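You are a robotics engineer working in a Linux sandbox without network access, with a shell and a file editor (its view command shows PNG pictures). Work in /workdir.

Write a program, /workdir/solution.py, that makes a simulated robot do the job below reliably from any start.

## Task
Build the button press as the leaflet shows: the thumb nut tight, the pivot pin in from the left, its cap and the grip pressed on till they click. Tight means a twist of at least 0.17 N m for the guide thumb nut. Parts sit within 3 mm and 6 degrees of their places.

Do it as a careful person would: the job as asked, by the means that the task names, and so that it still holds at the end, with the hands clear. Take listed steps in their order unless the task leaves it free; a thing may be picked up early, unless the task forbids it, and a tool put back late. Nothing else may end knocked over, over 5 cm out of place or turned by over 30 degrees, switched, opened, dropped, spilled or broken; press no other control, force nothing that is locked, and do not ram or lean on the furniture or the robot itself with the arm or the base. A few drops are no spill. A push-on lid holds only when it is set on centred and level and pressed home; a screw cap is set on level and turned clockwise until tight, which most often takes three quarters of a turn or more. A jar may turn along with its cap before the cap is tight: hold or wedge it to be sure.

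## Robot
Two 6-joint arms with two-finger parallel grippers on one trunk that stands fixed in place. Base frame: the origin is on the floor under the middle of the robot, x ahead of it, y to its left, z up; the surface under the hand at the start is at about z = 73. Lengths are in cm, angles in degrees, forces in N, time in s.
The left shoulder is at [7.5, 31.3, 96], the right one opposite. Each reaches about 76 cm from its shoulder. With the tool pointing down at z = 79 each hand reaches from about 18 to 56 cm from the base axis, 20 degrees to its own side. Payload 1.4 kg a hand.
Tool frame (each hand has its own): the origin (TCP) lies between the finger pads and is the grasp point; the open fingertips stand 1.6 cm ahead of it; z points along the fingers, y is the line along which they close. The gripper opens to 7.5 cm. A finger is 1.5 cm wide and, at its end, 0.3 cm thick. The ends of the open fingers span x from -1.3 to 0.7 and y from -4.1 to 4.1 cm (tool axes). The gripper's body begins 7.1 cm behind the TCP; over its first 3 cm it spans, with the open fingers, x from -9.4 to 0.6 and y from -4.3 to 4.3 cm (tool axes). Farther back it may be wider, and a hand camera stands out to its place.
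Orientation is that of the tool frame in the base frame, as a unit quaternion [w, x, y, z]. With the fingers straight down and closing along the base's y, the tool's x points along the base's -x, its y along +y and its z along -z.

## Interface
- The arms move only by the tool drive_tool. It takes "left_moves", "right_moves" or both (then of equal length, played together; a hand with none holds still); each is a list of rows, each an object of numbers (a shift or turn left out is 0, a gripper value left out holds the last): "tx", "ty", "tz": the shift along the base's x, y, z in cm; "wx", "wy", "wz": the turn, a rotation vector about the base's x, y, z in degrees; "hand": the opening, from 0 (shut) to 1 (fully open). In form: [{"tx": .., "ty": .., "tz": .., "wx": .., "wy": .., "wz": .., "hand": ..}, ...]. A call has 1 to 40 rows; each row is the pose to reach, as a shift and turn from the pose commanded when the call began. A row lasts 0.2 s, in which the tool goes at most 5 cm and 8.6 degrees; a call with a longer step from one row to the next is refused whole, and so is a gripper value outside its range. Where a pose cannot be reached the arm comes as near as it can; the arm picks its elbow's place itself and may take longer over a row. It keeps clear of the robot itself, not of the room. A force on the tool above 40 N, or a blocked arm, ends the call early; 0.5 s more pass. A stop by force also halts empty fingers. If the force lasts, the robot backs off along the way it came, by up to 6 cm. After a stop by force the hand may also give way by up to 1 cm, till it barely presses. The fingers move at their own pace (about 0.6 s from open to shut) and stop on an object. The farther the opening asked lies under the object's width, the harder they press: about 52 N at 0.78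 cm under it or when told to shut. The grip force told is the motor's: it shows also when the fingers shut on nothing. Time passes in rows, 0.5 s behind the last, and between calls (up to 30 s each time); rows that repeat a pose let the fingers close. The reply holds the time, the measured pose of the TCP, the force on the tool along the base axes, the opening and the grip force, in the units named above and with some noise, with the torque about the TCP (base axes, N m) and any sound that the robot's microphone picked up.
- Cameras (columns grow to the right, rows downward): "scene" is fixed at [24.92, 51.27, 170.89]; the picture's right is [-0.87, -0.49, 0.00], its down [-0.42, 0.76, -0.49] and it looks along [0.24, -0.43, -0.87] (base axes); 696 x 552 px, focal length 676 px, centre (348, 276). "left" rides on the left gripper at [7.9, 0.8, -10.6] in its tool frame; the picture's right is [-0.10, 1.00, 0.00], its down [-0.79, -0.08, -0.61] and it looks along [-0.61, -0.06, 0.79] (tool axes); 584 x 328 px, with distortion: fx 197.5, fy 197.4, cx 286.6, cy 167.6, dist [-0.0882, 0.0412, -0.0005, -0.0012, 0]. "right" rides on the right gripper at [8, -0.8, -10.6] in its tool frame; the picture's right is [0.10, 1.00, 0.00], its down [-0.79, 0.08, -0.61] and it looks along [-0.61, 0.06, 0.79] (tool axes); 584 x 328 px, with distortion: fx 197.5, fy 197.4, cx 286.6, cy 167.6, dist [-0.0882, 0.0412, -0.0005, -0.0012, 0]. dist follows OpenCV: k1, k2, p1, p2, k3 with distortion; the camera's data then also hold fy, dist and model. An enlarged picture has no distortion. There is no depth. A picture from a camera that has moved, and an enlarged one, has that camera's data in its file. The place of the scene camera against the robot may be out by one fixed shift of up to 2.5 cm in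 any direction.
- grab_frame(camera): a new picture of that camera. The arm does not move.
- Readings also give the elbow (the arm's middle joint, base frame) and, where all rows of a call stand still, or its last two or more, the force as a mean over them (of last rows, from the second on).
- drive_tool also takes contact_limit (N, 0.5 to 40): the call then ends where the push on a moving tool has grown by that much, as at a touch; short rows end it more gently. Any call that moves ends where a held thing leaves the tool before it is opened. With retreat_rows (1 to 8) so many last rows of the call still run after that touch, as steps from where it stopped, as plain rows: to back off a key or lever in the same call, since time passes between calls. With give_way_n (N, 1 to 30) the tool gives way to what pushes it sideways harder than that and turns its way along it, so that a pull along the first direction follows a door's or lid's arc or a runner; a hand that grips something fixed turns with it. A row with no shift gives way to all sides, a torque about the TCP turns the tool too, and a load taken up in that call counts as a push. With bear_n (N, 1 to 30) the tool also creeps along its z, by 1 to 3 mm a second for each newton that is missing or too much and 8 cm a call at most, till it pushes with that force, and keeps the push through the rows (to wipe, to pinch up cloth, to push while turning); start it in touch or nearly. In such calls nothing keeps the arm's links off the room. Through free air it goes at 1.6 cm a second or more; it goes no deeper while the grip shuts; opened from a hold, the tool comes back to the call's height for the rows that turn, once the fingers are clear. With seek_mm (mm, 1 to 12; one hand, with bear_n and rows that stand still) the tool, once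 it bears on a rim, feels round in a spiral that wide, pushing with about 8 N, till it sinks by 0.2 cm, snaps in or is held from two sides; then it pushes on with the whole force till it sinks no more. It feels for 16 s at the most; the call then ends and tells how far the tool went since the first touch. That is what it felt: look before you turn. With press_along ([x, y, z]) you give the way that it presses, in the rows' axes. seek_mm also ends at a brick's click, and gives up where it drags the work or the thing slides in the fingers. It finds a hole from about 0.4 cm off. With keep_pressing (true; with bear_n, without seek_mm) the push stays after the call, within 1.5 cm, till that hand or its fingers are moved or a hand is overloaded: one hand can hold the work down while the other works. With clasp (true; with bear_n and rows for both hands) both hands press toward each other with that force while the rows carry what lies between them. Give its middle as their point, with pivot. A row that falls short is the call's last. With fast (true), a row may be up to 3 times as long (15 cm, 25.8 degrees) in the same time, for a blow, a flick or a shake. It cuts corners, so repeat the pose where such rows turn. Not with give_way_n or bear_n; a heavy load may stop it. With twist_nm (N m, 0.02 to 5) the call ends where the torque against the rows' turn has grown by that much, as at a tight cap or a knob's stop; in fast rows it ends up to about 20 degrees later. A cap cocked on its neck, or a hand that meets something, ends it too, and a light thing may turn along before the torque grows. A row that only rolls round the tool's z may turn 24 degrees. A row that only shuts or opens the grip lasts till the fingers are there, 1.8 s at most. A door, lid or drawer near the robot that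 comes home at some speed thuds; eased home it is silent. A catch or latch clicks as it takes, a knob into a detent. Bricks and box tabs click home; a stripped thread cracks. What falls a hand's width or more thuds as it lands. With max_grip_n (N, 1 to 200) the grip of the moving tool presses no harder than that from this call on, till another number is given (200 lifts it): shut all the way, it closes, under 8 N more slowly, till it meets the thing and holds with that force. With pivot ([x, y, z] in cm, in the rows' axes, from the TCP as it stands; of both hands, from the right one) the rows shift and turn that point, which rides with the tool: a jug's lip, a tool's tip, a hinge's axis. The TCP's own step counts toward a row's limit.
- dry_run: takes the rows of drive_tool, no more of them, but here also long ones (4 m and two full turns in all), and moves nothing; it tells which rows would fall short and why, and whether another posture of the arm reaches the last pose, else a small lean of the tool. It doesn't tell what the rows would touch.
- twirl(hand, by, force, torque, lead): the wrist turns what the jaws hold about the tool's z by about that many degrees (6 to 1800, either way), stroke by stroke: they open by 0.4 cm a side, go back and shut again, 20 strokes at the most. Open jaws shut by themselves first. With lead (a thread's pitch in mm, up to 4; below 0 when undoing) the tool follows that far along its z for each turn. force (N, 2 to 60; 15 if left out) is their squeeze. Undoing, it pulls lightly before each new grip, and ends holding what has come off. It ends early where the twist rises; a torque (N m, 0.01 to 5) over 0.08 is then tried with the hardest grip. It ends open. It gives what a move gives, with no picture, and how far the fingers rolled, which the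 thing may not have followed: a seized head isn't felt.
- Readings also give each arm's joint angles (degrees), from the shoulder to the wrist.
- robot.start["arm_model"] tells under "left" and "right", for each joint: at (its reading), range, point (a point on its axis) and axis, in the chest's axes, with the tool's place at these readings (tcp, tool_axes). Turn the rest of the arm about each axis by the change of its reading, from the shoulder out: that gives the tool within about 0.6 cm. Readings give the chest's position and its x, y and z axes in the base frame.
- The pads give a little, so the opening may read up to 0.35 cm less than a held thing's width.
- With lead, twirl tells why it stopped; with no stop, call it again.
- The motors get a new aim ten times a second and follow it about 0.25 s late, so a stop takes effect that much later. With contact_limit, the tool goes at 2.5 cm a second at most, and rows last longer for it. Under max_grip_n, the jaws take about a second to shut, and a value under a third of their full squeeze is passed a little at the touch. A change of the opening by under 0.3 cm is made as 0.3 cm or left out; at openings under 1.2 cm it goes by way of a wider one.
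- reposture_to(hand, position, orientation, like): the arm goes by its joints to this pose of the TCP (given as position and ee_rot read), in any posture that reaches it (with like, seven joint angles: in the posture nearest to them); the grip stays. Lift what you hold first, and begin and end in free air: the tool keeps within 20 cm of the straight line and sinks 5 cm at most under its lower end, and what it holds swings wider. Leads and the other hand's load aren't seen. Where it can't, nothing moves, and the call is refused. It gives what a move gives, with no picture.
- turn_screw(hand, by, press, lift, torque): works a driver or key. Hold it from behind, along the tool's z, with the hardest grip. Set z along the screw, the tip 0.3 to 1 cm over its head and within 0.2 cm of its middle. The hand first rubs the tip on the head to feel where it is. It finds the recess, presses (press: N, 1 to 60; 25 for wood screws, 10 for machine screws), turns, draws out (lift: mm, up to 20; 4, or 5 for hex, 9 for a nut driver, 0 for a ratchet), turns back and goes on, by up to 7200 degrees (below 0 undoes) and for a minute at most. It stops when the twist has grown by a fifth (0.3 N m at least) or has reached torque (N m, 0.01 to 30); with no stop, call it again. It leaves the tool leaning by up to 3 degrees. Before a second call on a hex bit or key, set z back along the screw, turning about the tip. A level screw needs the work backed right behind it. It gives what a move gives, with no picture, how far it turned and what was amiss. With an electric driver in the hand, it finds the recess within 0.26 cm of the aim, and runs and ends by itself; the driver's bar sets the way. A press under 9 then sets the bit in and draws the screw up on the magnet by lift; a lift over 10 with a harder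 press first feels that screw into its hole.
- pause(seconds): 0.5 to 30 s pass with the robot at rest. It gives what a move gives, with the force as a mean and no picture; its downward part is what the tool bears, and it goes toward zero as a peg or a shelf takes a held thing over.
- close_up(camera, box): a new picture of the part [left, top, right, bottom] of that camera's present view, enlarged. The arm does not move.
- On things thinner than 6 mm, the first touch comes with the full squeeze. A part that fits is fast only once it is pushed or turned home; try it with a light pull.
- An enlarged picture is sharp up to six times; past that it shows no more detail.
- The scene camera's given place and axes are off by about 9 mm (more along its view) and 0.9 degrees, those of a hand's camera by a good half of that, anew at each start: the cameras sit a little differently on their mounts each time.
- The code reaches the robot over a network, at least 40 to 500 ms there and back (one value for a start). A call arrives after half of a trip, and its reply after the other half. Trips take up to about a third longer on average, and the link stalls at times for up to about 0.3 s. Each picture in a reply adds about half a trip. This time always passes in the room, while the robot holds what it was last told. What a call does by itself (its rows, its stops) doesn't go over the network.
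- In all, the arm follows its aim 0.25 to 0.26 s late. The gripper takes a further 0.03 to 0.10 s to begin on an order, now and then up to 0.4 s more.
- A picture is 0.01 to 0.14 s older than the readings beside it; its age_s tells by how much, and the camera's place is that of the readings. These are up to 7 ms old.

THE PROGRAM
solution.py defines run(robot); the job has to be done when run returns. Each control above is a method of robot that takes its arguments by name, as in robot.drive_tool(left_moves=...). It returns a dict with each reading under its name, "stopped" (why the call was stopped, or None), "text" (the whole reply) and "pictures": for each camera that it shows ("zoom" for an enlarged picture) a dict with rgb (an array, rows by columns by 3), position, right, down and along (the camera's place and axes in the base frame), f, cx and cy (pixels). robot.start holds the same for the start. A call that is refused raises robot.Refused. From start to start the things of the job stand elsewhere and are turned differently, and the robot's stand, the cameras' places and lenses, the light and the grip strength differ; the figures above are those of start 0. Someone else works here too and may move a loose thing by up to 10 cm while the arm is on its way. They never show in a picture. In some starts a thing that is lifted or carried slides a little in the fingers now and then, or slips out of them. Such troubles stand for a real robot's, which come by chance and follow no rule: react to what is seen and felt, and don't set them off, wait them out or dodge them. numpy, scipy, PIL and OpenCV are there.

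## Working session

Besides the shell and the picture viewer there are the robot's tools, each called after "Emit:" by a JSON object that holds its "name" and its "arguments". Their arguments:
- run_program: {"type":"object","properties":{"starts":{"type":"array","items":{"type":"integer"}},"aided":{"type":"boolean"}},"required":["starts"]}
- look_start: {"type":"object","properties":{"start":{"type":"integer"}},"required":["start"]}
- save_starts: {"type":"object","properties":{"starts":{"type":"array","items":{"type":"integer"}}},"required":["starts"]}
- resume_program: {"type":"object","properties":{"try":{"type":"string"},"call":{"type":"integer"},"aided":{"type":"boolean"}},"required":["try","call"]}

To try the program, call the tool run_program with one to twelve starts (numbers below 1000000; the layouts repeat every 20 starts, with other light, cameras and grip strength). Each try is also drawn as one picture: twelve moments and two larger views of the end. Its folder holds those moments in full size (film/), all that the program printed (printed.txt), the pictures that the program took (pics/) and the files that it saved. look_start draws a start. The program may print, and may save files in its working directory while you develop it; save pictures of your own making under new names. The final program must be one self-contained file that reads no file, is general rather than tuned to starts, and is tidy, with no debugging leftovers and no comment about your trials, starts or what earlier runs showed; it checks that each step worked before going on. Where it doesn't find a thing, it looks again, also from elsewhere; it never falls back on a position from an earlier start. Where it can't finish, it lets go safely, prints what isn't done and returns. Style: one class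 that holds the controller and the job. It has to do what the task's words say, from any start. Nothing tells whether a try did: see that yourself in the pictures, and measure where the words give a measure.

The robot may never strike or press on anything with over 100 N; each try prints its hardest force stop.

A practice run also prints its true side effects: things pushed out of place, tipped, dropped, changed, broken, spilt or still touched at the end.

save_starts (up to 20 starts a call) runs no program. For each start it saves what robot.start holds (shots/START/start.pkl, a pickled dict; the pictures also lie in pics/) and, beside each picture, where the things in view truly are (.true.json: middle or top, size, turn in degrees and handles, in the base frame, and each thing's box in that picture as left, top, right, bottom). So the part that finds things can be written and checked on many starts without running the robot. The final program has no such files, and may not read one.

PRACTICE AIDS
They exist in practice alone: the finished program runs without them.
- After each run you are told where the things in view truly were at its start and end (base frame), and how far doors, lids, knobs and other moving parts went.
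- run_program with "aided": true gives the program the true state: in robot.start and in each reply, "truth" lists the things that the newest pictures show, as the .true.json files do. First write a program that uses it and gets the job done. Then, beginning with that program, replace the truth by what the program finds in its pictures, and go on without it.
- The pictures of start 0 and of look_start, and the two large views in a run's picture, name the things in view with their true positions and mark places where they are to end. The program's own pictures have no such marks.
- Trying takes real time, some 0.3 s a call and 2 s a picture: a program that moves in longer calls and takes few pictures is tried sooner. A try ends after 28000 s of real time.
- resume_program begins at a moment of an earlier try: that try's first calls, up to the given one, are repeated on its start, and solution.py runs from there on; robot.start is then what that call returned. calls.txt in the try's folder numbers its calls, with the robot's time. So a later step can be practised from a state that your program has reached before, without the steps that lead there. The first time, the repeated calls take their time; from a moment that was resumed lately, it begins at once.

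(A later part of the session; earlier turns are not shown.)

```bash
cd /workdir; cat /tmp/enttest.py | head -80; cat dev/spy.py; cat dev/ed.py; cat dev/full.py
```

```text
def spiral(s,hand,seat,mouth,radius,press,wobble,turns=4,per=8,drag=0.):
    keys=[np.r_[2,0,0,mouth-.1,0,0,0,0,0,-press]]
    a0=s.random.uniform(0,7)
    for i in range(1,turns*per+1):
        a=a0+2*np.pi*i/per;r=radius*(.25+.75*i/(turns*per))
        keys.append(np.r_[1,r*np.cos(a),r*np.sin(a),mouth-.1,wobble*np.cos(1.6*a),wobble*np.sin(1.6*a),0,-drag*np.sin(a),drag*np.cos(a),-press])
    keys.append(np.r_[2,0,0,mouth-.1,0,0,0,0,0,-press])
    return s.stroke(hand,seat,keys)
def rosette(s,hand,seat,mouth,radius,press,drag):
    keys=[np.r_[2,0,0,mouth-.1,0,0,0,0,0,-press]]
    a0=s.random.uniform(0,7)
    for i in range(9):
        a=a0+i*np.radians(160);w=np.array([np.cos(a),np.sin(a)])
        keys+= [np.r_[1,0,0,mouth-.1,0,0,0,drag*w,-press]][:i>0]+[np.r_[3,radius*w,mouth-.1,0,0,0,drag*w,-press]]
    keys.append(np.r_[2,0,0,mouth-.1,0,0,0,0,0,-press])
    return s.stroke(hand,seat,keys)
def straight(s,hand,seat,mouth):
    axis=(s.work()@seat)[:3,2]
    s.correct(hand,s.over_seat(hand,seat,mouth-.15),s.in_hand(hand)[:3,3],axis,force=-axis)
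def trial(s,name,rounds):
    hand,seat=s.fetch(name);mouth=PARTS[name].depth
    s.approach(hand,seat,mouth)
    S=dict(straight=lambda:straight(s,hand,seat,mouth),
       sp3=lambda:spiral(s,hand,seat,mouth,.3,1.5,0),
       sp5=lambda:spiral(s,hand,seat,mouth,.5,2,0),
       sp3w=lambda:spiral(s,hand,seat,mouth,.3,2.5,2),
       ros=lambda:rosette(s,hand,seat,mouth,.3,2,.4),
       lean=lambda:s.lean_in(hand,seat,mouth,s.leanings(hand,seat,mouth)[s.random.integers(2)]))
    R={k:[] for k in S};deep=mouth-ENTERED.get(name,.4)
    for r in range(rounds):
        for k,f in S.items():
            s.align(hand,seat,mouth+.3,.06);b=s.off_seat(hand,seat)
            f();m=off=s.off_seat(hand,seat)
            for least in (-.2,.1,.2):
                if deep<off[2]<mouth-least and np.hypot(*off[:2])<.6: off=s.rock(hand,seat,twist=3*(name=='guide'))
            R[k].append(int(off[2]<=deep));log('TRIAL',k,b[:3],m[:3],off[:3],R[k][-1])
            s.draw_back(hand,seat,mouth+.7)
            if s.off_seat(hand,seat)[2]<mouth+.2: s.withdraw(hand)
            s.slide(hand,s.over_seat(hand,seat@shift(s.random.normal(size=3)*[.2,.2,0]),mouth+.7),.4)
    print(name,R)
    s.enter(hand,seat,mouth);s.lower(hand,seat,0,4,twist=4*(name=='guide'));s.leave(hand,seat);s.fast.add(name)
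def run(robot):
    import re
    cv2.setNumThreads(1)
    start=re.search(r'start(\d+)',os.getcwd()).group(1)
    s=resumed(robot,RESUME[int(start)]);guarded(s,lambda:(trial(s,'die',5),trial(s,'guide',8)))
import pickle,time,os,sys
np.set_printoptions(precision=2,suppress=True,linewidth=170)
GY=180
NAMES={'die':'lower die','guide':'edge guide','nut':'guide thumb nut','bush':'guide bush','spring':'return spring','ram':'press ram','lever':'press lever','pin':'pivot pin','cap':'pivot cap','grip':'lever grip','block':'die block'}
LOG=open('log.txt','a',buffering=1) if __name__!='offline' else sys.stdout
def log(*a): print(*a,file=LOG)
class Tap:
    def __init__(s,r): s.r=r;s.start=r.start;s.Refused=r.Refused;s.n=0;s.truth={};s.t=0;s.pics=0;s.real=0;s.eat(r.start)
    def eat(s,r):
        for t in r.get('truth',[]) or []: s.truth[t['name']]=t
        s.t=r.get('t',s.t)
    def __getattr__(s,k):
        if k.startswith('__'): raise AttributeError(k)
        def f(**a):
            s.n+=1;t0=time.time();r=getattr(s.r,k)(**a);s.real+=time.time()-t0;s.eat(r);s.pics+=k in('close_up','grab_frame')
            e=[l[:260] for l in r['text'].split('\n') if l.strip() and not l.startswith(('left_','right_','chest','t:')) and 'joints allow' not in l and 'stops so far' not in l] if k not in('close_up','grab_frame') else []
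            if e or r.get('stopped'): log(f'   ! #{s.n} {k}',r.get('stopped'),e)
            return r
        return f
_fit=fit;LAST={}
def fit(shape,T,v,trust,widths=(4,2,1)):
    m=_fit(shape,T,v,trust,widths)
    if 'id' in v:
        d=v['id']['fits'];k=len(shape['edges'])
        if k not in d or m.score>d[k][0]:
            e=outline(shape,m.pose,v);d[k]=(m.score,np.float32(project(v,apply(m.pose,e[:,:3]))),inverse(v['camera'])@m.pose)
    return m
class Spy(PressBuilder):
    def __init__(s,robot):
        s.shots=[];s.t0=time.time();super().__init__(Tap(robot))
    def say(s,*a): log(f'[#{s.robot.n} t={s.robot.t:.0f} real={time.time()-s.t0:.0f} cpu={time.process_time():.0f}]',*a)
    def look(s,name,point=None,radius=0.):
        v=super().look(name,point,radius);n=len(s.shots);os.makedirs('v',exist_ok=True)
        cv2.imwrite(f'v/{n:03d}.png',v['rgb'][...,::-1])
        v['id']=dict(n=n,call=s.robot.n,name=name,f=v['f'],centre=v['centre'],camera=v['camera'],fits={},by=sys._getframe(1).f_code.co_name,gap=dict(s.gap),read=dict(s.read),mounts=s.mounts,frame=None if s.frame_anchor is None else s.frame(),truth=dict(s.robot.truth),held={h:(n,inverse(s.camera(h))@s.load(h)) for h,(n,_) in s.held.items()},seated=dict(s.seated))
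        s.shots.append(v['id']);return v
    def see_frame(s,view,reach=0.):
        a=inverse(view['camera'])@s.frame();ok=super().see_frame(view,reach);d=between(a@shift(0,2,15),inverse(view['camera'])@s.frame()@shift(0,2,15))
        log(f"   v{view['id']['n']} {view['name']} frame {'ok' if ok else 'FAILED'} {max([f[0] for f in view['id']['fits'].values()],default=0):.2f}",d);return ok
    def dump(s): pickle.dump(s.shots,open('shots.pkl','wb'))
    def checkpoint(s,tag):
        d={k:v for k,v in s.__dict__.items() if k not in('robot','shots','t0','homed')};d['_truth']=s.robot.truth;d['_n']=s.robot.n
        os.makedirs('cp',exist_ok=True);pickle.dump({k:(v if k!='fixtures' else [tuple(b) for b in v]) for k,v in d.items()},open(f'cp/{tag}.pkl','wb'));s.say('CHECKPOINT',tag,'call',s.robot.n)
    def restore(s,path):
        d=pickle.load(open(path,'rb'));s.robot.truth=d.pop('_truth');s.robot.n=d.pop('_n');s.__dict__.update(d);s.last_seen=s.last_seen if isinstance(s.last_seen,dict) else {};s.fixtures=[Box(*b) for b in s.fixtures];s.troubles=0;s.failed={h:[] for h in SIDE}
        n=6*len(BLOCKS)-len(s.state);s.state=np.pad(s.state,(0,n));s.spread=np.pad(s.spread,(0,n))
    def true_frame(s):
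        t=s.robot.truth['press frame'];return pose(turn(2,t['yaw']),[*t['centre'][:2],73])@shift(-FRAME_MIDDLE)
    def true_parts(s):
        for k,n in NAMES.items():
            t=s.robot.truth.get(n)
            if not t or k in s.seated or k in [n for n,_ in s.held.values()]: continue
            c=np.array(t['centre']);R=turn(2,t['yaw'])
            if k=='block': s.loose[k]=pose(turn(2,t['yaw']+(90 if t['size'][0]<t['size'][1] else 0)),[c[0],c[1],73])
            elif k=='guide': s.loose[k]=pose(R,[c[0],c[1],73])@shift(.35,0,0)
            elif k=='lever': s.loose[k]=pose(turn(2,t['yaw']),[c[0],c[1],73])@shift(0,7.6,0)
            elif k=='grip': s.loose[k]=shift(c[0],c[1],73)@pose(turn(2,t['yaw']+GY))@RESTS['grip'][0]
            else: s.loose[k]=shift(c-[0,0,PARTS[k].height/2])
def resumed(robot,path):
    st=robot.start;d=pickle.load(open(path,'rb'));st['pictures']=d['lens'];s=Spy(robot);s.restore(path);return s
def best(view): return max([f[0] for f in view['id']['fits'].values()],default=0)
def _wrap(name,fn):
    base=getattr(PressBuilder,name,None)
    if base: setattr(Spy,name,lambda s,*a,**k: fn(s,lambda:base(s,*a,**k),*a,**k))
def _loose(s,f,name,a,view,*r):
    T=f();log(f"   v{view['id']['n']} {name} loose {best(view):.2f}",None if T is None else T[:3,3]-a[:3,3]);return T
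def _dumping(tag):
    def g(s,f,*a,**k):
        try: return f()
        except Trouble as e:
            if __name__!='offline': s.args=[[tuple(b) for b in x] if isinstance(x,list) and x and isinstance(x[0],Box) else x for x in a];s.checkpoint(f'fail_{tag}_{s.robot.n}')
            raise
    return g
_wrap('travel',_dumping('travel'))
def _held(s,f,hand,camera=None):
    a=s.load(hand);ok=f();b=s.load(hand);v=s.shots[-1];R=s.frame()[:3,:3].T
    log(f"   v{v['n']} {v['name']} held {ok} {best(dict(id=v)):.2f}",R@(b[:3,3]-a[:3,3]),R@rotvec(b[:3,:3]@a[:3,:3].T));return ok
def _focus(s,f,camera,*a):
    ok=f();v=s.shots[-1];log(f"   v{v['n']} {camera} focus {s.focus} {ok} {best(dict(id=v)):.2f}",s.state[BLOCKS['focus']]);return ok
_wrap('see_focus',_focus)
def _settle(s,f,hand,T,*a,**k):
    n=s.robot.n;e=f();(s.robot.n-n>2) and log(f'   settle in {s.robot.n-n}');return e
def _stroke(s,f,hand,seat,keys):
    b=s.off_seat(hand,seat);e=f();log(f'   #{s.robot.n} {sys._getframe(2).f_code.co_name}',b[:3],'->',e,'lag',*s.lag[hand][:,:4].round(1));return e
def _plan(s,f,name,*a):
    L=_dumping('plan')(s,f,name,*a);c,h,g,k,p=L;s.say('plan',name,h,round(angle(g[:3,2],-Z)),'w',width_of(name,g),'skew',k,'cost',round(c,1),None if p is None else (p[:2,3],p[2,:3].round(1)));return L
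def _take(s,f,hand,name,grasp,*a):
    ok=f();s.say('take',hand,name,ok,'gap',s.gap[hand],s.joints(hand).round());return ok
for n,fn in dict(see_loose=_loose,see_held=_held,settle=_settle,stroke=_stroke,plan=_plan,take=_take).items(): _wrap(n,fn)
def rel(s,name):
    t=s.robot.truth[NAMES[name]];return apply(inverse(s.true_frame()),t['centre']),t.get('tilt'),t['yaw']
def tf(s):
    t=s.robot.truth.get('press frame');return t and (t['centre'][:2],t['yaw'],t.get('tilt'))
def _step(s,f):
    name=s.to_do()[0];s.say('STEP',name)
    try: f()
    except Trouble as e: s.say('TROUBLE',name,e);raise
    s.say('DONE',name,s.robot.truth and rel(s,name));s.checkpoint(name+'2'*('grip' in s.fast and name=='die'))
def _haul(s,f,way):
    s.say('haul from',stance_of(s.frame()),tf(s),'to',way[-1],len(way));f();s.say('hauled',stance_of(s.frame()),tf(s))
def _hg(s,f,way):
    h,g,c=f();s.say('  grasp',h,g[:3,3],'tilt',angle(g[:3,2],-Z).round(),'spin',heading(g[:3,1]).round(),c,'to',way[c-1],'effort',s.haul_loads(h,frame_at(way[:c],73.),g)[1].max().round(2));return h,g,c
def _survey(s,f):
    n=len(s.shots);m=s.missing();f();e={}
    if s.robot.truth:
        L=s.loose;s.loose={};s.true_parts();T,s.loose=s.loose,L
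        e={k:round(float(d),1) for k in L if k in T and (d:=np.linalg.norm(apply(L[k],middle_of(k))-apply(T[k],middle_of(k))))>1.5}
    s.say('survey',len(s.shots)-n,'pics; sought',m,'errors',e,'frame',stance_of(s.frame()),tf(s))
def _mark(tag):
    def g(s,f,*a,**k): r=f();s.checkpoint(tag);return r
    return g
def _tell(tag):
    def g(s,f,*a,**k):
        try: r=f()
        except Trouble as e: s.say(tag,'TROUBLE',e);raise
        s.say(tag,[x for x in a if isinstance(x,(str,Exception))],r if not isinstance(r,tuple) else r[0]);return r
    return g
for n,fn in dict(do_step=_step,haul=_haul,haul_grasp=_hg,survey=_survey,get_ready=_mark('ready'),bring_home=_mark('home'),
  **{k:_tell(k) for k in 'see_seated tighten_nut snap_cap snap_grip press recover forget find_frame inspect_loose set_down lay_down tumble refute enter lower retake leave'.split()}).items(): _wrap(n,fn)
_push=PressBuilder.push
def push(s,hand,T,*a,**k):
    ok=_push(s,hand,T,*a,**k)
    if sys._getframe(1).f_code.co_name=='drag': log('   drag',ok,'off',between(T if T.ndim==2 else T[-1],s.tool(hand)).round(1),'lead',s.lead(hand).round(1),'F',a[1][-1].round(),a[2][-1].round(1),'gap',s.gap[hand])
    return ok
Spy.push=push
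_drive=PressBuilder.drive
def drive(s,aims,gaps=None,**o):
    ok=_drive(s,aims,gaps,**o);by=sys._getframe(1).f_code.co_name
    if by=='press': log('   press',ok,*[f"{k[0]} at {apply(inverse(s.frame()),s.tool(k)[:3,3])} q {s.joints(k).round()} maxlead {np.abs(joints_for(k,aims[k])[0]-s.read[k]).max(0).round(1)}" for k in SIDE])
    return ok
Spy.drive=drive
def guarded(s,f):
    import traceback
    try: f()
    except Exception: log(traceback.format_exc());print('CRASH',traceback.format_exc()[-300:])
    finally: s.say('END');s.dump()
PATIENCE=7
_recover=Spy.recover
def recover(s,t):
    s.troubles=getattr(s,'troubles',0)+1
    if s.troubles>PATIENCE: raise RuntimeError('too many troubles')
    return _recover(s,t)
Spy.recover=recover
_ready,_home=Spy.get_ready,Spy.bring_home
Spy.get_ready=lambda s: None if s.loose else _ready(s)
def _home2(s):
    if s.seated and not getattr(s,'homed',False): s.homed=True;return
    s.homed=True;return _home(s)
Spy.bring_home=_home2
_wrap('centre_lever',_tell('centre_lever'));_wrap('take_bearings',_tell('take_bearings'))
import re,glob
def sub(old,new,count=1):
    hits=[f for f in sorted(glob.glob('/workdir/src/*.py')) if old in open(f).read()]
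    assert len(hits)>=1,('not found',old[:80])
    n=sum(open(f).read().count(old) for f in hits)
    assert count is None or n==count,('count',n,old[:80])
    for f in hits:
        t=open(f).read();open(f,'w').write(t.replace(old,new))
def method(name,new):
    """replace a method (or remove it if new is empty)"""
    for f in sorted(glob.glob('/workdir/src/*.py')):
        t=open(f).read();m=re.search(r'^(    @staticmethod\n)?    def '+name+r'\(.*?(?=^    (?:def |@|# -----)|^def |^class |\Z)',t,re.S|re.M)
        if m:
            tail=m.group(0)[len(m.group(0).rstrip('\n')):]
            open(f,'w').write(t[:m.start()]+(new.strip('\n')+tail if new else '')+t[m.end():]);return
    raise AssertionError(name)
def after(name,new):
    for f in sorted(glob.glob('/workdir/src/*.py')):
        t=open(f).read();m=re.search(r'^    def '+name+r'\(.*?(?=^    (?:def |@|# -----)|^def |^class |\Z)',t,re.S|re.M)
        if m:
            body=m.group(0).rstrip('\n');tail=m.group(0)[len(body):]
            open(f,'w').write(t[:m.start()]+body+'\n\n'+new.strip('\n')+tail+t[m.end():]);return
    raise AssertionError(name)
def run(robot):
    cv2.setNumThreads(1);s=Spy(robot);guarded(s,s.build)
```

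```bash
cd /workdir; sed -n 95,326p src/b_vision.py
```

```text
    return [moved(pose(turn(2, a)), shape) for a in range(0, 360, 60)] if len(shape['tubes']) else [shape]


def shadow_of(boxes):
    """Boxes as a shape that only hides."""
    return join(*[moved(b.pose, block(*np.c_[-b.half, b.half])) for b in boxes])


def hidden(points, eye, solids, grow=-.015):
    """Which points have a solid between them and the eye."""
    if not len(solids) or not len(points):
        return np.zeros(len(points), bool)
    normals, points = np.float32(solids[..., :3].reshape(-1, 3).T), np.float32(points)
    room = np.float32(solids[..., 3].ravel() + grow) - points @ normals
    rate = (np.float32(eye) - points) @ normals
    t = (room / np.where(np.abs(rate) < 1e-9, np.float32(1e-9), rate)).reshape(len(points), len(solids), -1)
    entering = rate.reshape(t.shape) <= -1e-9
    return (np.where(entering, t, 0).max(2) < np.where(entering, 1, t).min(2)).any(1)


def contour(shape, eye):
    """Edge points of a shape, with its outlines as the eye sees them."""
    rims = shape['rims']
    rims = rims[(rims[:, 2:] * (eye - rims[:, :1])).sum(2).prod(1) < 0]
    middle, tangent, radius = np.split(shape['tubes'], [3, 6], 1)
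    across = radius * unit(np.cross(tangent, eye - middle))
    edges = [shape['edges'], rims[:, :2].reshape(-1, 6), np.c_[middle + across, tangent], np.c_[middle - across, tangent]]
    for cone in shape['cones']:
        foot, axis, (r0, r1, height) = cone[:3], cone[3:6], cone[6:]
        rise = (eye - foot) @ axis
        side = eye - foot - axis * rise
        cos = (r0 + (r1 - r0) / height * rise) / max(np.linalg.norm(side), 1e-9)
        if abs(cos) < 1:
            f = np.linspace(0, 1, 2 * max(1, round(height / (.1 if height < 3 else .25))) + 1)[1::2, None]
            side = unit(side)
            across = np.sqrt(1 - cos ** 2) * np.cross(axis, side)
            for out in (side * cos + across, side * cos - across):
                line = axis * height + out * (r1 - r0)
                edges.append(np.c_[foot + out * r0 + f * line, np.tile(unit(line), (len(f), 1))])
    return np.vstack(edges)


# ---------------------------------------------------------------- matching shapes to pictures
# A view is a dict: the picture, its gradients, the lens, the camera's pose and the cover that may hide things.

Match = namedtuple('Match', 'pose score count information')


def make_view(picture, camera):
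    rgb = np.asarray(picture['rgb'])
    image = cv2.GaussianBlur(np.log(rgb.astype(np.float32) + 25), (0, 0), 1.)
    gx, gy = cv2.Sobel(image, -1, 1, 0, scale=1 / 8), cv2.Sobel(image, -1, 0, 1, scale=1 / 8)
    total = np.ones((1, 3), np.float32)
    tensor = cv2.merge([cv2.transform(product, total) for product in (gx * gx, gx * gy, gy * gy)])
    grain = np.sqrt(np.percentile(tensor[::3, ::3, 0] + tensor[::3, ::3, 2], 40))
    return dict(rgb=rgb, tensor=tensor, grain=max(.002, 1.5 * float(grain)), camera=camera, cover=NOTHING, maps={},
                f=picture['f'], centre=np.array([picture['cx'], picture['cy']]) - .5, size=np.array(rgb.shape[1::-1]))


def project(view, points):
    seen = apply(inverse(view['camera']), points)
    return view['centre'] + view['f'] * seen[..., :2] / np.maximum(seen[..., 2:], .5)


def on_level(view, pixels, z):
    """Where the rays through pixels meet the height z."""
    pixels = np.asarray(pixels, float)
    rays = np.concatenate([(pixels - view['centre']) / view['f'], np.ones(pixels.shape[:-1] + (1,))], -1)
    rays, eye = rays @ view['camera'][:3, :3].T, view['camera'][:3, 3]
    return eye + rays * (z - eye[2]) / np.minimum(rays[..., 2:], -1e-3)


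def in_view(view, points, border=3):
    uv = project(view, points)
    ahead = (points - view['camera'][:3, 3]) @ view['camera'][:3, 2] > 2
    return ahead & ((uv > border) & (uv < view['size'] - 1 - border)).all(-1)


def outline(shape, T, view, border=3):
    """The edge points of a shape at T that the view shows."""
    eye = apply(inverse(T), view['camera'][:3, 3])
    edges = contour(shape, eye)
    edges = edges[in_view(view, apply(T, edges[:, :3]), border)]
    edges = edges[np.abs((unit(eye - edges[:, :3]) * edges[:, 3:]).sum(1)) < .97]
    edges = edges[~hidden(edges[:, :3], eye, shape['solids'])]
    return edges[~hidden(apply(T, edges[:, :3]), view['camera'][:3, 3], view['cover']['solids'], .03)]


def pixels_of(view, T, edges):
    """Pixels of edge points and the normals there."""
    uv = project(view, apply(T, edges[:, :3]))
    tangent = unit(project(view, apply(T, edges[:, :3] + .01 * edges[:, 3:])) - uv)
    return uv, np.c_[-tangent[:, 1], tangent[:, 0]]


def contrast(tensor, nx, ny):
    across = tensor[..., 0] * nx * nx + 2 * tensor[..., 1] * nx * ny + tensor[..., 2] * ny * ny
    return np.sqrt(np.maximum(3 * across - 2 * (tensor[..., 0] + tensor[..., 2]), 0))


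def strength(view, value):
    value = np.maximum(value - .7 * view['grain'], 0)
    return value / (value + 2.5 * view['grain'])


def crossings(view, uv, normals, reach):
    """Offsets and strengths of the picture's edges along each normal."""
    steps = np.arange(-reach - 1, reach + 2.)
    grid = np.float32(uv[:, None] + normals[:, None] * steps[:, None])
    tangent = np.float32(normals[:, None, ::-1] * [1, -1])
    tensor = sum(cv2.remap(view['tensor'], grid + k * tangent, None, cv2.INTER_LINEAR) for k in (-2, 0, 2)) / 3
    value = contrast(tensor, normals[:, :1], normals[:, 1:])
    before, here, after = value[:, :-2], value[:, 1:-1], value[:, 2:]
    peak = (here >= before) & (here > after)
    fine = .5 * (before - after) / np.minimum(before - 2 * here + after, -1e-9)
    return steps[1:-1] + np.where(peak, fine, 0), np.where(peak, strength(view, here), 0)


def fit(shape, T, view, trust, widths=(4, 2, 1)):
    """Draws a shape's edges onto those of the view; trust is the information of the pose T, in its own axes."""
    prior = T
    for width in widths:
        edges = outline(shape, T, view)
        if not len(edges):
            return Match(T, 0., 0, np.zeros((6, 6)))
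        points, (uv, normals) = edges[:, :3], pixels_of(view, T, edges)
        offsets, strengths = crossings(view, uv, normals, int(2.5 * width + 2))
        for _ in range(4):
            M = inverse(view['camera']) @ T
            seen = apply(M, points)
            errors = offsets - ((project(view, apply(T, points)) - uv) * normals).sum(1)[:, None]
            likeness = strengths * np.exp(-.5 * (errors / width) ** 2)
            best = np.arange(len(points)), likeness.argmax(1)
            J = (np.c_[normals, -(normals * seen[:, :2]).sum(1) / seen[:, 2]] * view['f'] / seen[:, 2:]) @ M[:3, :3]
            J = np.c_[J, np.radians(np.cross(points, J))]
            weight = .3 * likeness[best] / width ** 2
            information = J.T @ (J * weight[:, None])
            T = nudge(T, np.linalg.solve(information + trust, J.T @ (weight * errors[best]) - trust @ between(prior, T)))
    return Match(T, float(likeness[best].mean()), len(points), information)


def trust_of(*spread):
    return np.diag(1 / np.array(spread, float) ** 2)


def edge_maps(view, cell):
    """Edge strength in eight directions, pooled over cells of that many pixels."""
    if cell not in view['maps']:
        maps = [strength(view, contrast(view['tensor'], np.float32(np.cos(a)), np.float32(np.sin(a))))
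                for a in np.arange(8) * np.pi / 8]
        view['maps'][cell] = [cv2.dilate(m, np.ones((cell + 1, cell + 1), np.uint8))[::cell, ::cell] for m in maps]
    return view['maps'][cell]


def sweep(shape, T, view, reach, cell):
    """Scores of the shape's outline when it is slid over the picture by up to reach pixels."""
    edges = outline(shape, T, view, -(reach // 2))
    edges, n = edges[::len(edges) // 200 + 1], reach // cell
    total = np.zeros((2 * n + 1, 2 * n + 1), np.float32)
    if len(edges) < 10:
        return total
    uv, normals = pixels_of(view, T, edges)
    maps = edge_maps(view, cell)
    rows, columns = maps[0].shape
    for (x, y), k in zip(np.round(uv / cell).astype(int), np.round(heading(normals) / 22.5).astype(int) % 8):
        x0, x1, y0, y1 = max(x - n, 0), min(x + n + 1, columns), max(y - n, 0), min(y + n + 1, rows)
        if x1 > x0 and y1 > y0:
            total[y0 - y + n:y1 - y + n, x0 - x + n:x1 - x + n] += maps[k][y0:y1, x0:x1]
    return total / len(edges)


def search(shape, poses, view, reach, trust, middle, level=False, cell=2, tries=4):
    """The best fit from several poses, each slid by up to reach cm across the view (with level: over the table)."""
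    seeds, shapes = [], variants(shape)
    for T, shape in product(poses, shapes):
        centre = apply(T, middle)
        depth = max(apply(inverse(view['camera']), centre)[2], 3.)
        scores = sweep(shape, T, view, int(min(reach * view['f'] / depth, 300)) + cell, cell)
        peaks = np.argwhere((scores == cv2.dilate(scores, np.ones((5, 5)))) & (scores > .75 * scores.max()))
        for y, x in peaks[np.argsort(-scores[tuple(peaks.T)])[:tries]]:
            slide = (np.array([x, y]) - len(scores) // 2) * cell
            step = (on_level(view, project(view, centre) + slide, centre[2]) - centre if level
                    else view['camera'][:3, :2] @ slide * depth / view['f'])
            seeds.append((scores[y, x], shape, shift(step) @ T))
    seeds.sort(key=lambda seed: -seed[0])
    fits = [fit(shape, T, view, trust, (1.5 * cell, 2, 1)) for _, shape, T in seeds[:tries + len(shapes) - 1]]
    return max(fits, key=lambda match: match.score, default=Match(poses[0], 0., 0, np.zeros((6, 6))))


def tints(rgb, white):
    """Which pixels are green, yellow, red, black or grey, if white is the table's colour."""
    r, g, b = np.moveaxis((np.float32(rgb) + 4) / (white + 4), -1, 0)
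    masks = dict(green=(g > 1.22 * r) & (g > 1.04 * b), yellow=(r > 1.25 * b) & (g > 1.12 * b) & (r > .95 * g),
                 red=(r > 1.3 * g) & (g < 1.15 * b))
    plain = ~(masks['green'] | masks['yellow'] | masks['red'])
    return dict(masks, black=~masks['green'] & (r + g + b < 2.1) & (r - b < .15), grey=plain)


def tint_share(view, points, tint):
    """The share of the points at which the view shows that tint."""
    points = points[in_view(view, points)]
    points = points[~hidden(points, view['camera'][:3, 3], view['cover']['solids'])]
    columns, rows = project(view, points).round().astype(int).T
    return tints(view['rgb'][rows, columns], view['white'])[tint].sum() / max(len(points), 1)


def clutter(view, pixels):
    """Strength of the edges that run in more than one direction within that many pixels."""
    xx, xy, yy = np.moveaxis(view['tensor'], -1, 0)
    weight = strength(view, np.sqrt(xx + yy) / 1.5) ** 2 / (xx + yy + 1e-12)
    xx, xy, yy = (cv2.GaussianBlur(product * weight, (0, 0), pixels) for product in (xx, xy, yy))
    return (xx + yy) / 2 - np.hypot((xx - yy) / 2, xy)



def crowding(view, points, level):
    """The share of sharp edges on the table that a view shows around some points, where nothing known lies."""
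    cm = view['f'] / np.linalg.norm(points.mean(0) - view['camera'][:3, 3])
    inside = cv2.fillConvexPoly(np.ones(view['size'][::-1], np.uint8), cv2.convexHull(np.int32(project(view, points))), 0)
    around = np.argwhere(np.abs(cv2.distanceTransform(inside, cv2.DIST_L2, 3) / cm - 1.7) < 1.2)
    around = around[::len(around) // 1500 + 1]
    around = around[~hidden(on_level(view, around[:, ::-1], level + .1), view['camera'][:3, 3], view['cover']['solids'], .5)]
    return (np.sqrt(view['tensor'][tuple(around.T)][:, ::2].sum(1)) > max(5 * view['grain'], .03)).sum() / (len(around) + 50)


def shared_edges(view, shape, T, other, place):
    """The share of a shape's outline at T that runs along the outline of another shape."""
    uv, normals = pixels_of(view, T, outline(shape, T, view))
    others, across = pixels_of(view, place, outline(other, place, dict(view, cover=NOTHING)))
    cm = view['f'] / np.linalg.norm(T[:3, 3] - view['camera'][:3, 3])
    near = np.linalg.norm(uv[:, None] - others, axis=2) < .25 * cm
    return (near & (np.abs(normals @ across.T) > .95)).any(1).sum() / max(len(uv), 1)
```

```bash
cd /workdir; grep -n "def arm_balls" -A16 src/a_space.py; grep -n "def bar" -A6 src/a_space.py; grep -n "arm_boxes\|DRIFT\|learn_part" src/*.py; cat /tmp/ent.py
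```

```text
200:def arm_balls(hand, q):
201-    """Middles of the balls that cover the arm's links, from the shoulder out; each has the radius LINK_RADIUS."""
202-    _, shoulder, elbow, cuff, wrist = chain(hand, q)
203-    crook = elbow - FOREARM_OFFSET * (turn(2, q[..., 0]) @ turn(1, q[..., 1:3].sum(-1)))[..., 0]
204-    outward = (turn(2, q[..., 0]) @ turn(1, q[..., 1:4].sum(-1) - 180))[..., 0]
205-    return np.stack([shoulder + (elbow - shoulder) * f for f in np.linspace(0, 1, 6)]
206-                    + [crook + (cuff - crook) * f for f in np.linspace(0, 1, 6)] + [wrist, wrist + 4.5 * outward], -2)
207-
208-
209-LINK_RADIUS = 4.8
210-
211-# ---------------------------------------------------------------- obstacles
212-
213-Box = namedtuple('Box', 'pose half round')
214-
215-
216-def box_of(x, y, z, rounding=0.):
225:def bar(a, b, radius):
226-    return Box(along(b - a, (a + b) / 2), np.array([radius, radius, np.linalg.norm(b - a) / 2 + radius]), radius)
227-
228-
229-TRUNK = [box_of((-30, 16), (-44, 44), (50, 90.5)), post(3.5, (90, 170), -5), box_of((-18, 10), (-12, 12), (137, 170))]
230-
231-
src/c_things.py:113:DRIFT = {**dict.fromkeys(PARTS, (.12, .12, .5, 1.5, 1.5, .01)), 'guide': (.12, .12, .5, 1.5, 1.5, 2),
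src/d_core.py:125:            self.spread[BLOCKS['focus'], BLOCKS['focus']] += np.diag(np.multiply(DRIFT[self.focus], share) ** 2)
src/d_core.py:144:    def learn_part(self, view, match, place):
src/d_core.py:218:        shapes += [shadow_of(self.arm_boxes(hand)[1:]) for hand in hands if hand != camera]
src/d_core.py:264:        match = search(part.shape, guesses, view, reach, trust_of(*DRIFT[name]), part.hold, tries=4 + len(guesses))
src/d_core.py:265:        seen = match.score > .36 and match.count > 25 and self.learn_part(view, match, lambda state: self.work(state) @ part.seat)
src/d_core.py:279:    def arm_boxes(self, hand, q=None):
src/d_core.py:294:            boxes += self.arm_boxes(OTHER[hand])
src/d_core.py:637:        choices = choices[self.room(helper, choices, self.gap[helper], self.arm_boxes(hand), True)[1] > 4][:60]
src/f_parts.py:165:            if self.learn_part(view, best, lambda state: self.load(hand, state)):
src/f_parts.py:174:        if self.room(hand, q, FULL_GAP, self.arm_boxes(OTHER[hand]))[1] < 3.5:
src/h_job.py:152:                boxes = self.arm_boxes(hand, self.reach(hand, self.frame() @ knob[i])[0])
import sys,re,glob
for b in sys.argv[1:]:
    rows={}
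    for d in sorted(glob.glob(f'/workdir/runs/{b}_start*')):
        try: L=open(d+'/log.txt').read().splitlines()
        except: continue
        step=None;n0=None
        for l in L:
            m=re.match(r'\[#(\d+) .*?\] (\w+) ?(.*)',l)
            if not m: continue
            n,k,r=int(m[1]),m[2],m[3]
            if k=='STEP': step=r
            if k in('take','retake'): n0=n
            if k=='enter' and n0: rows.setdefault(step,[]).append(f"{d.split('start')[1]}:{n-n0}"+('!' if 'TROUBLE' in r else ''));n0=n
    print(b)
    for k,v in rows.items(): print('  ',k,' '.join(v))
```

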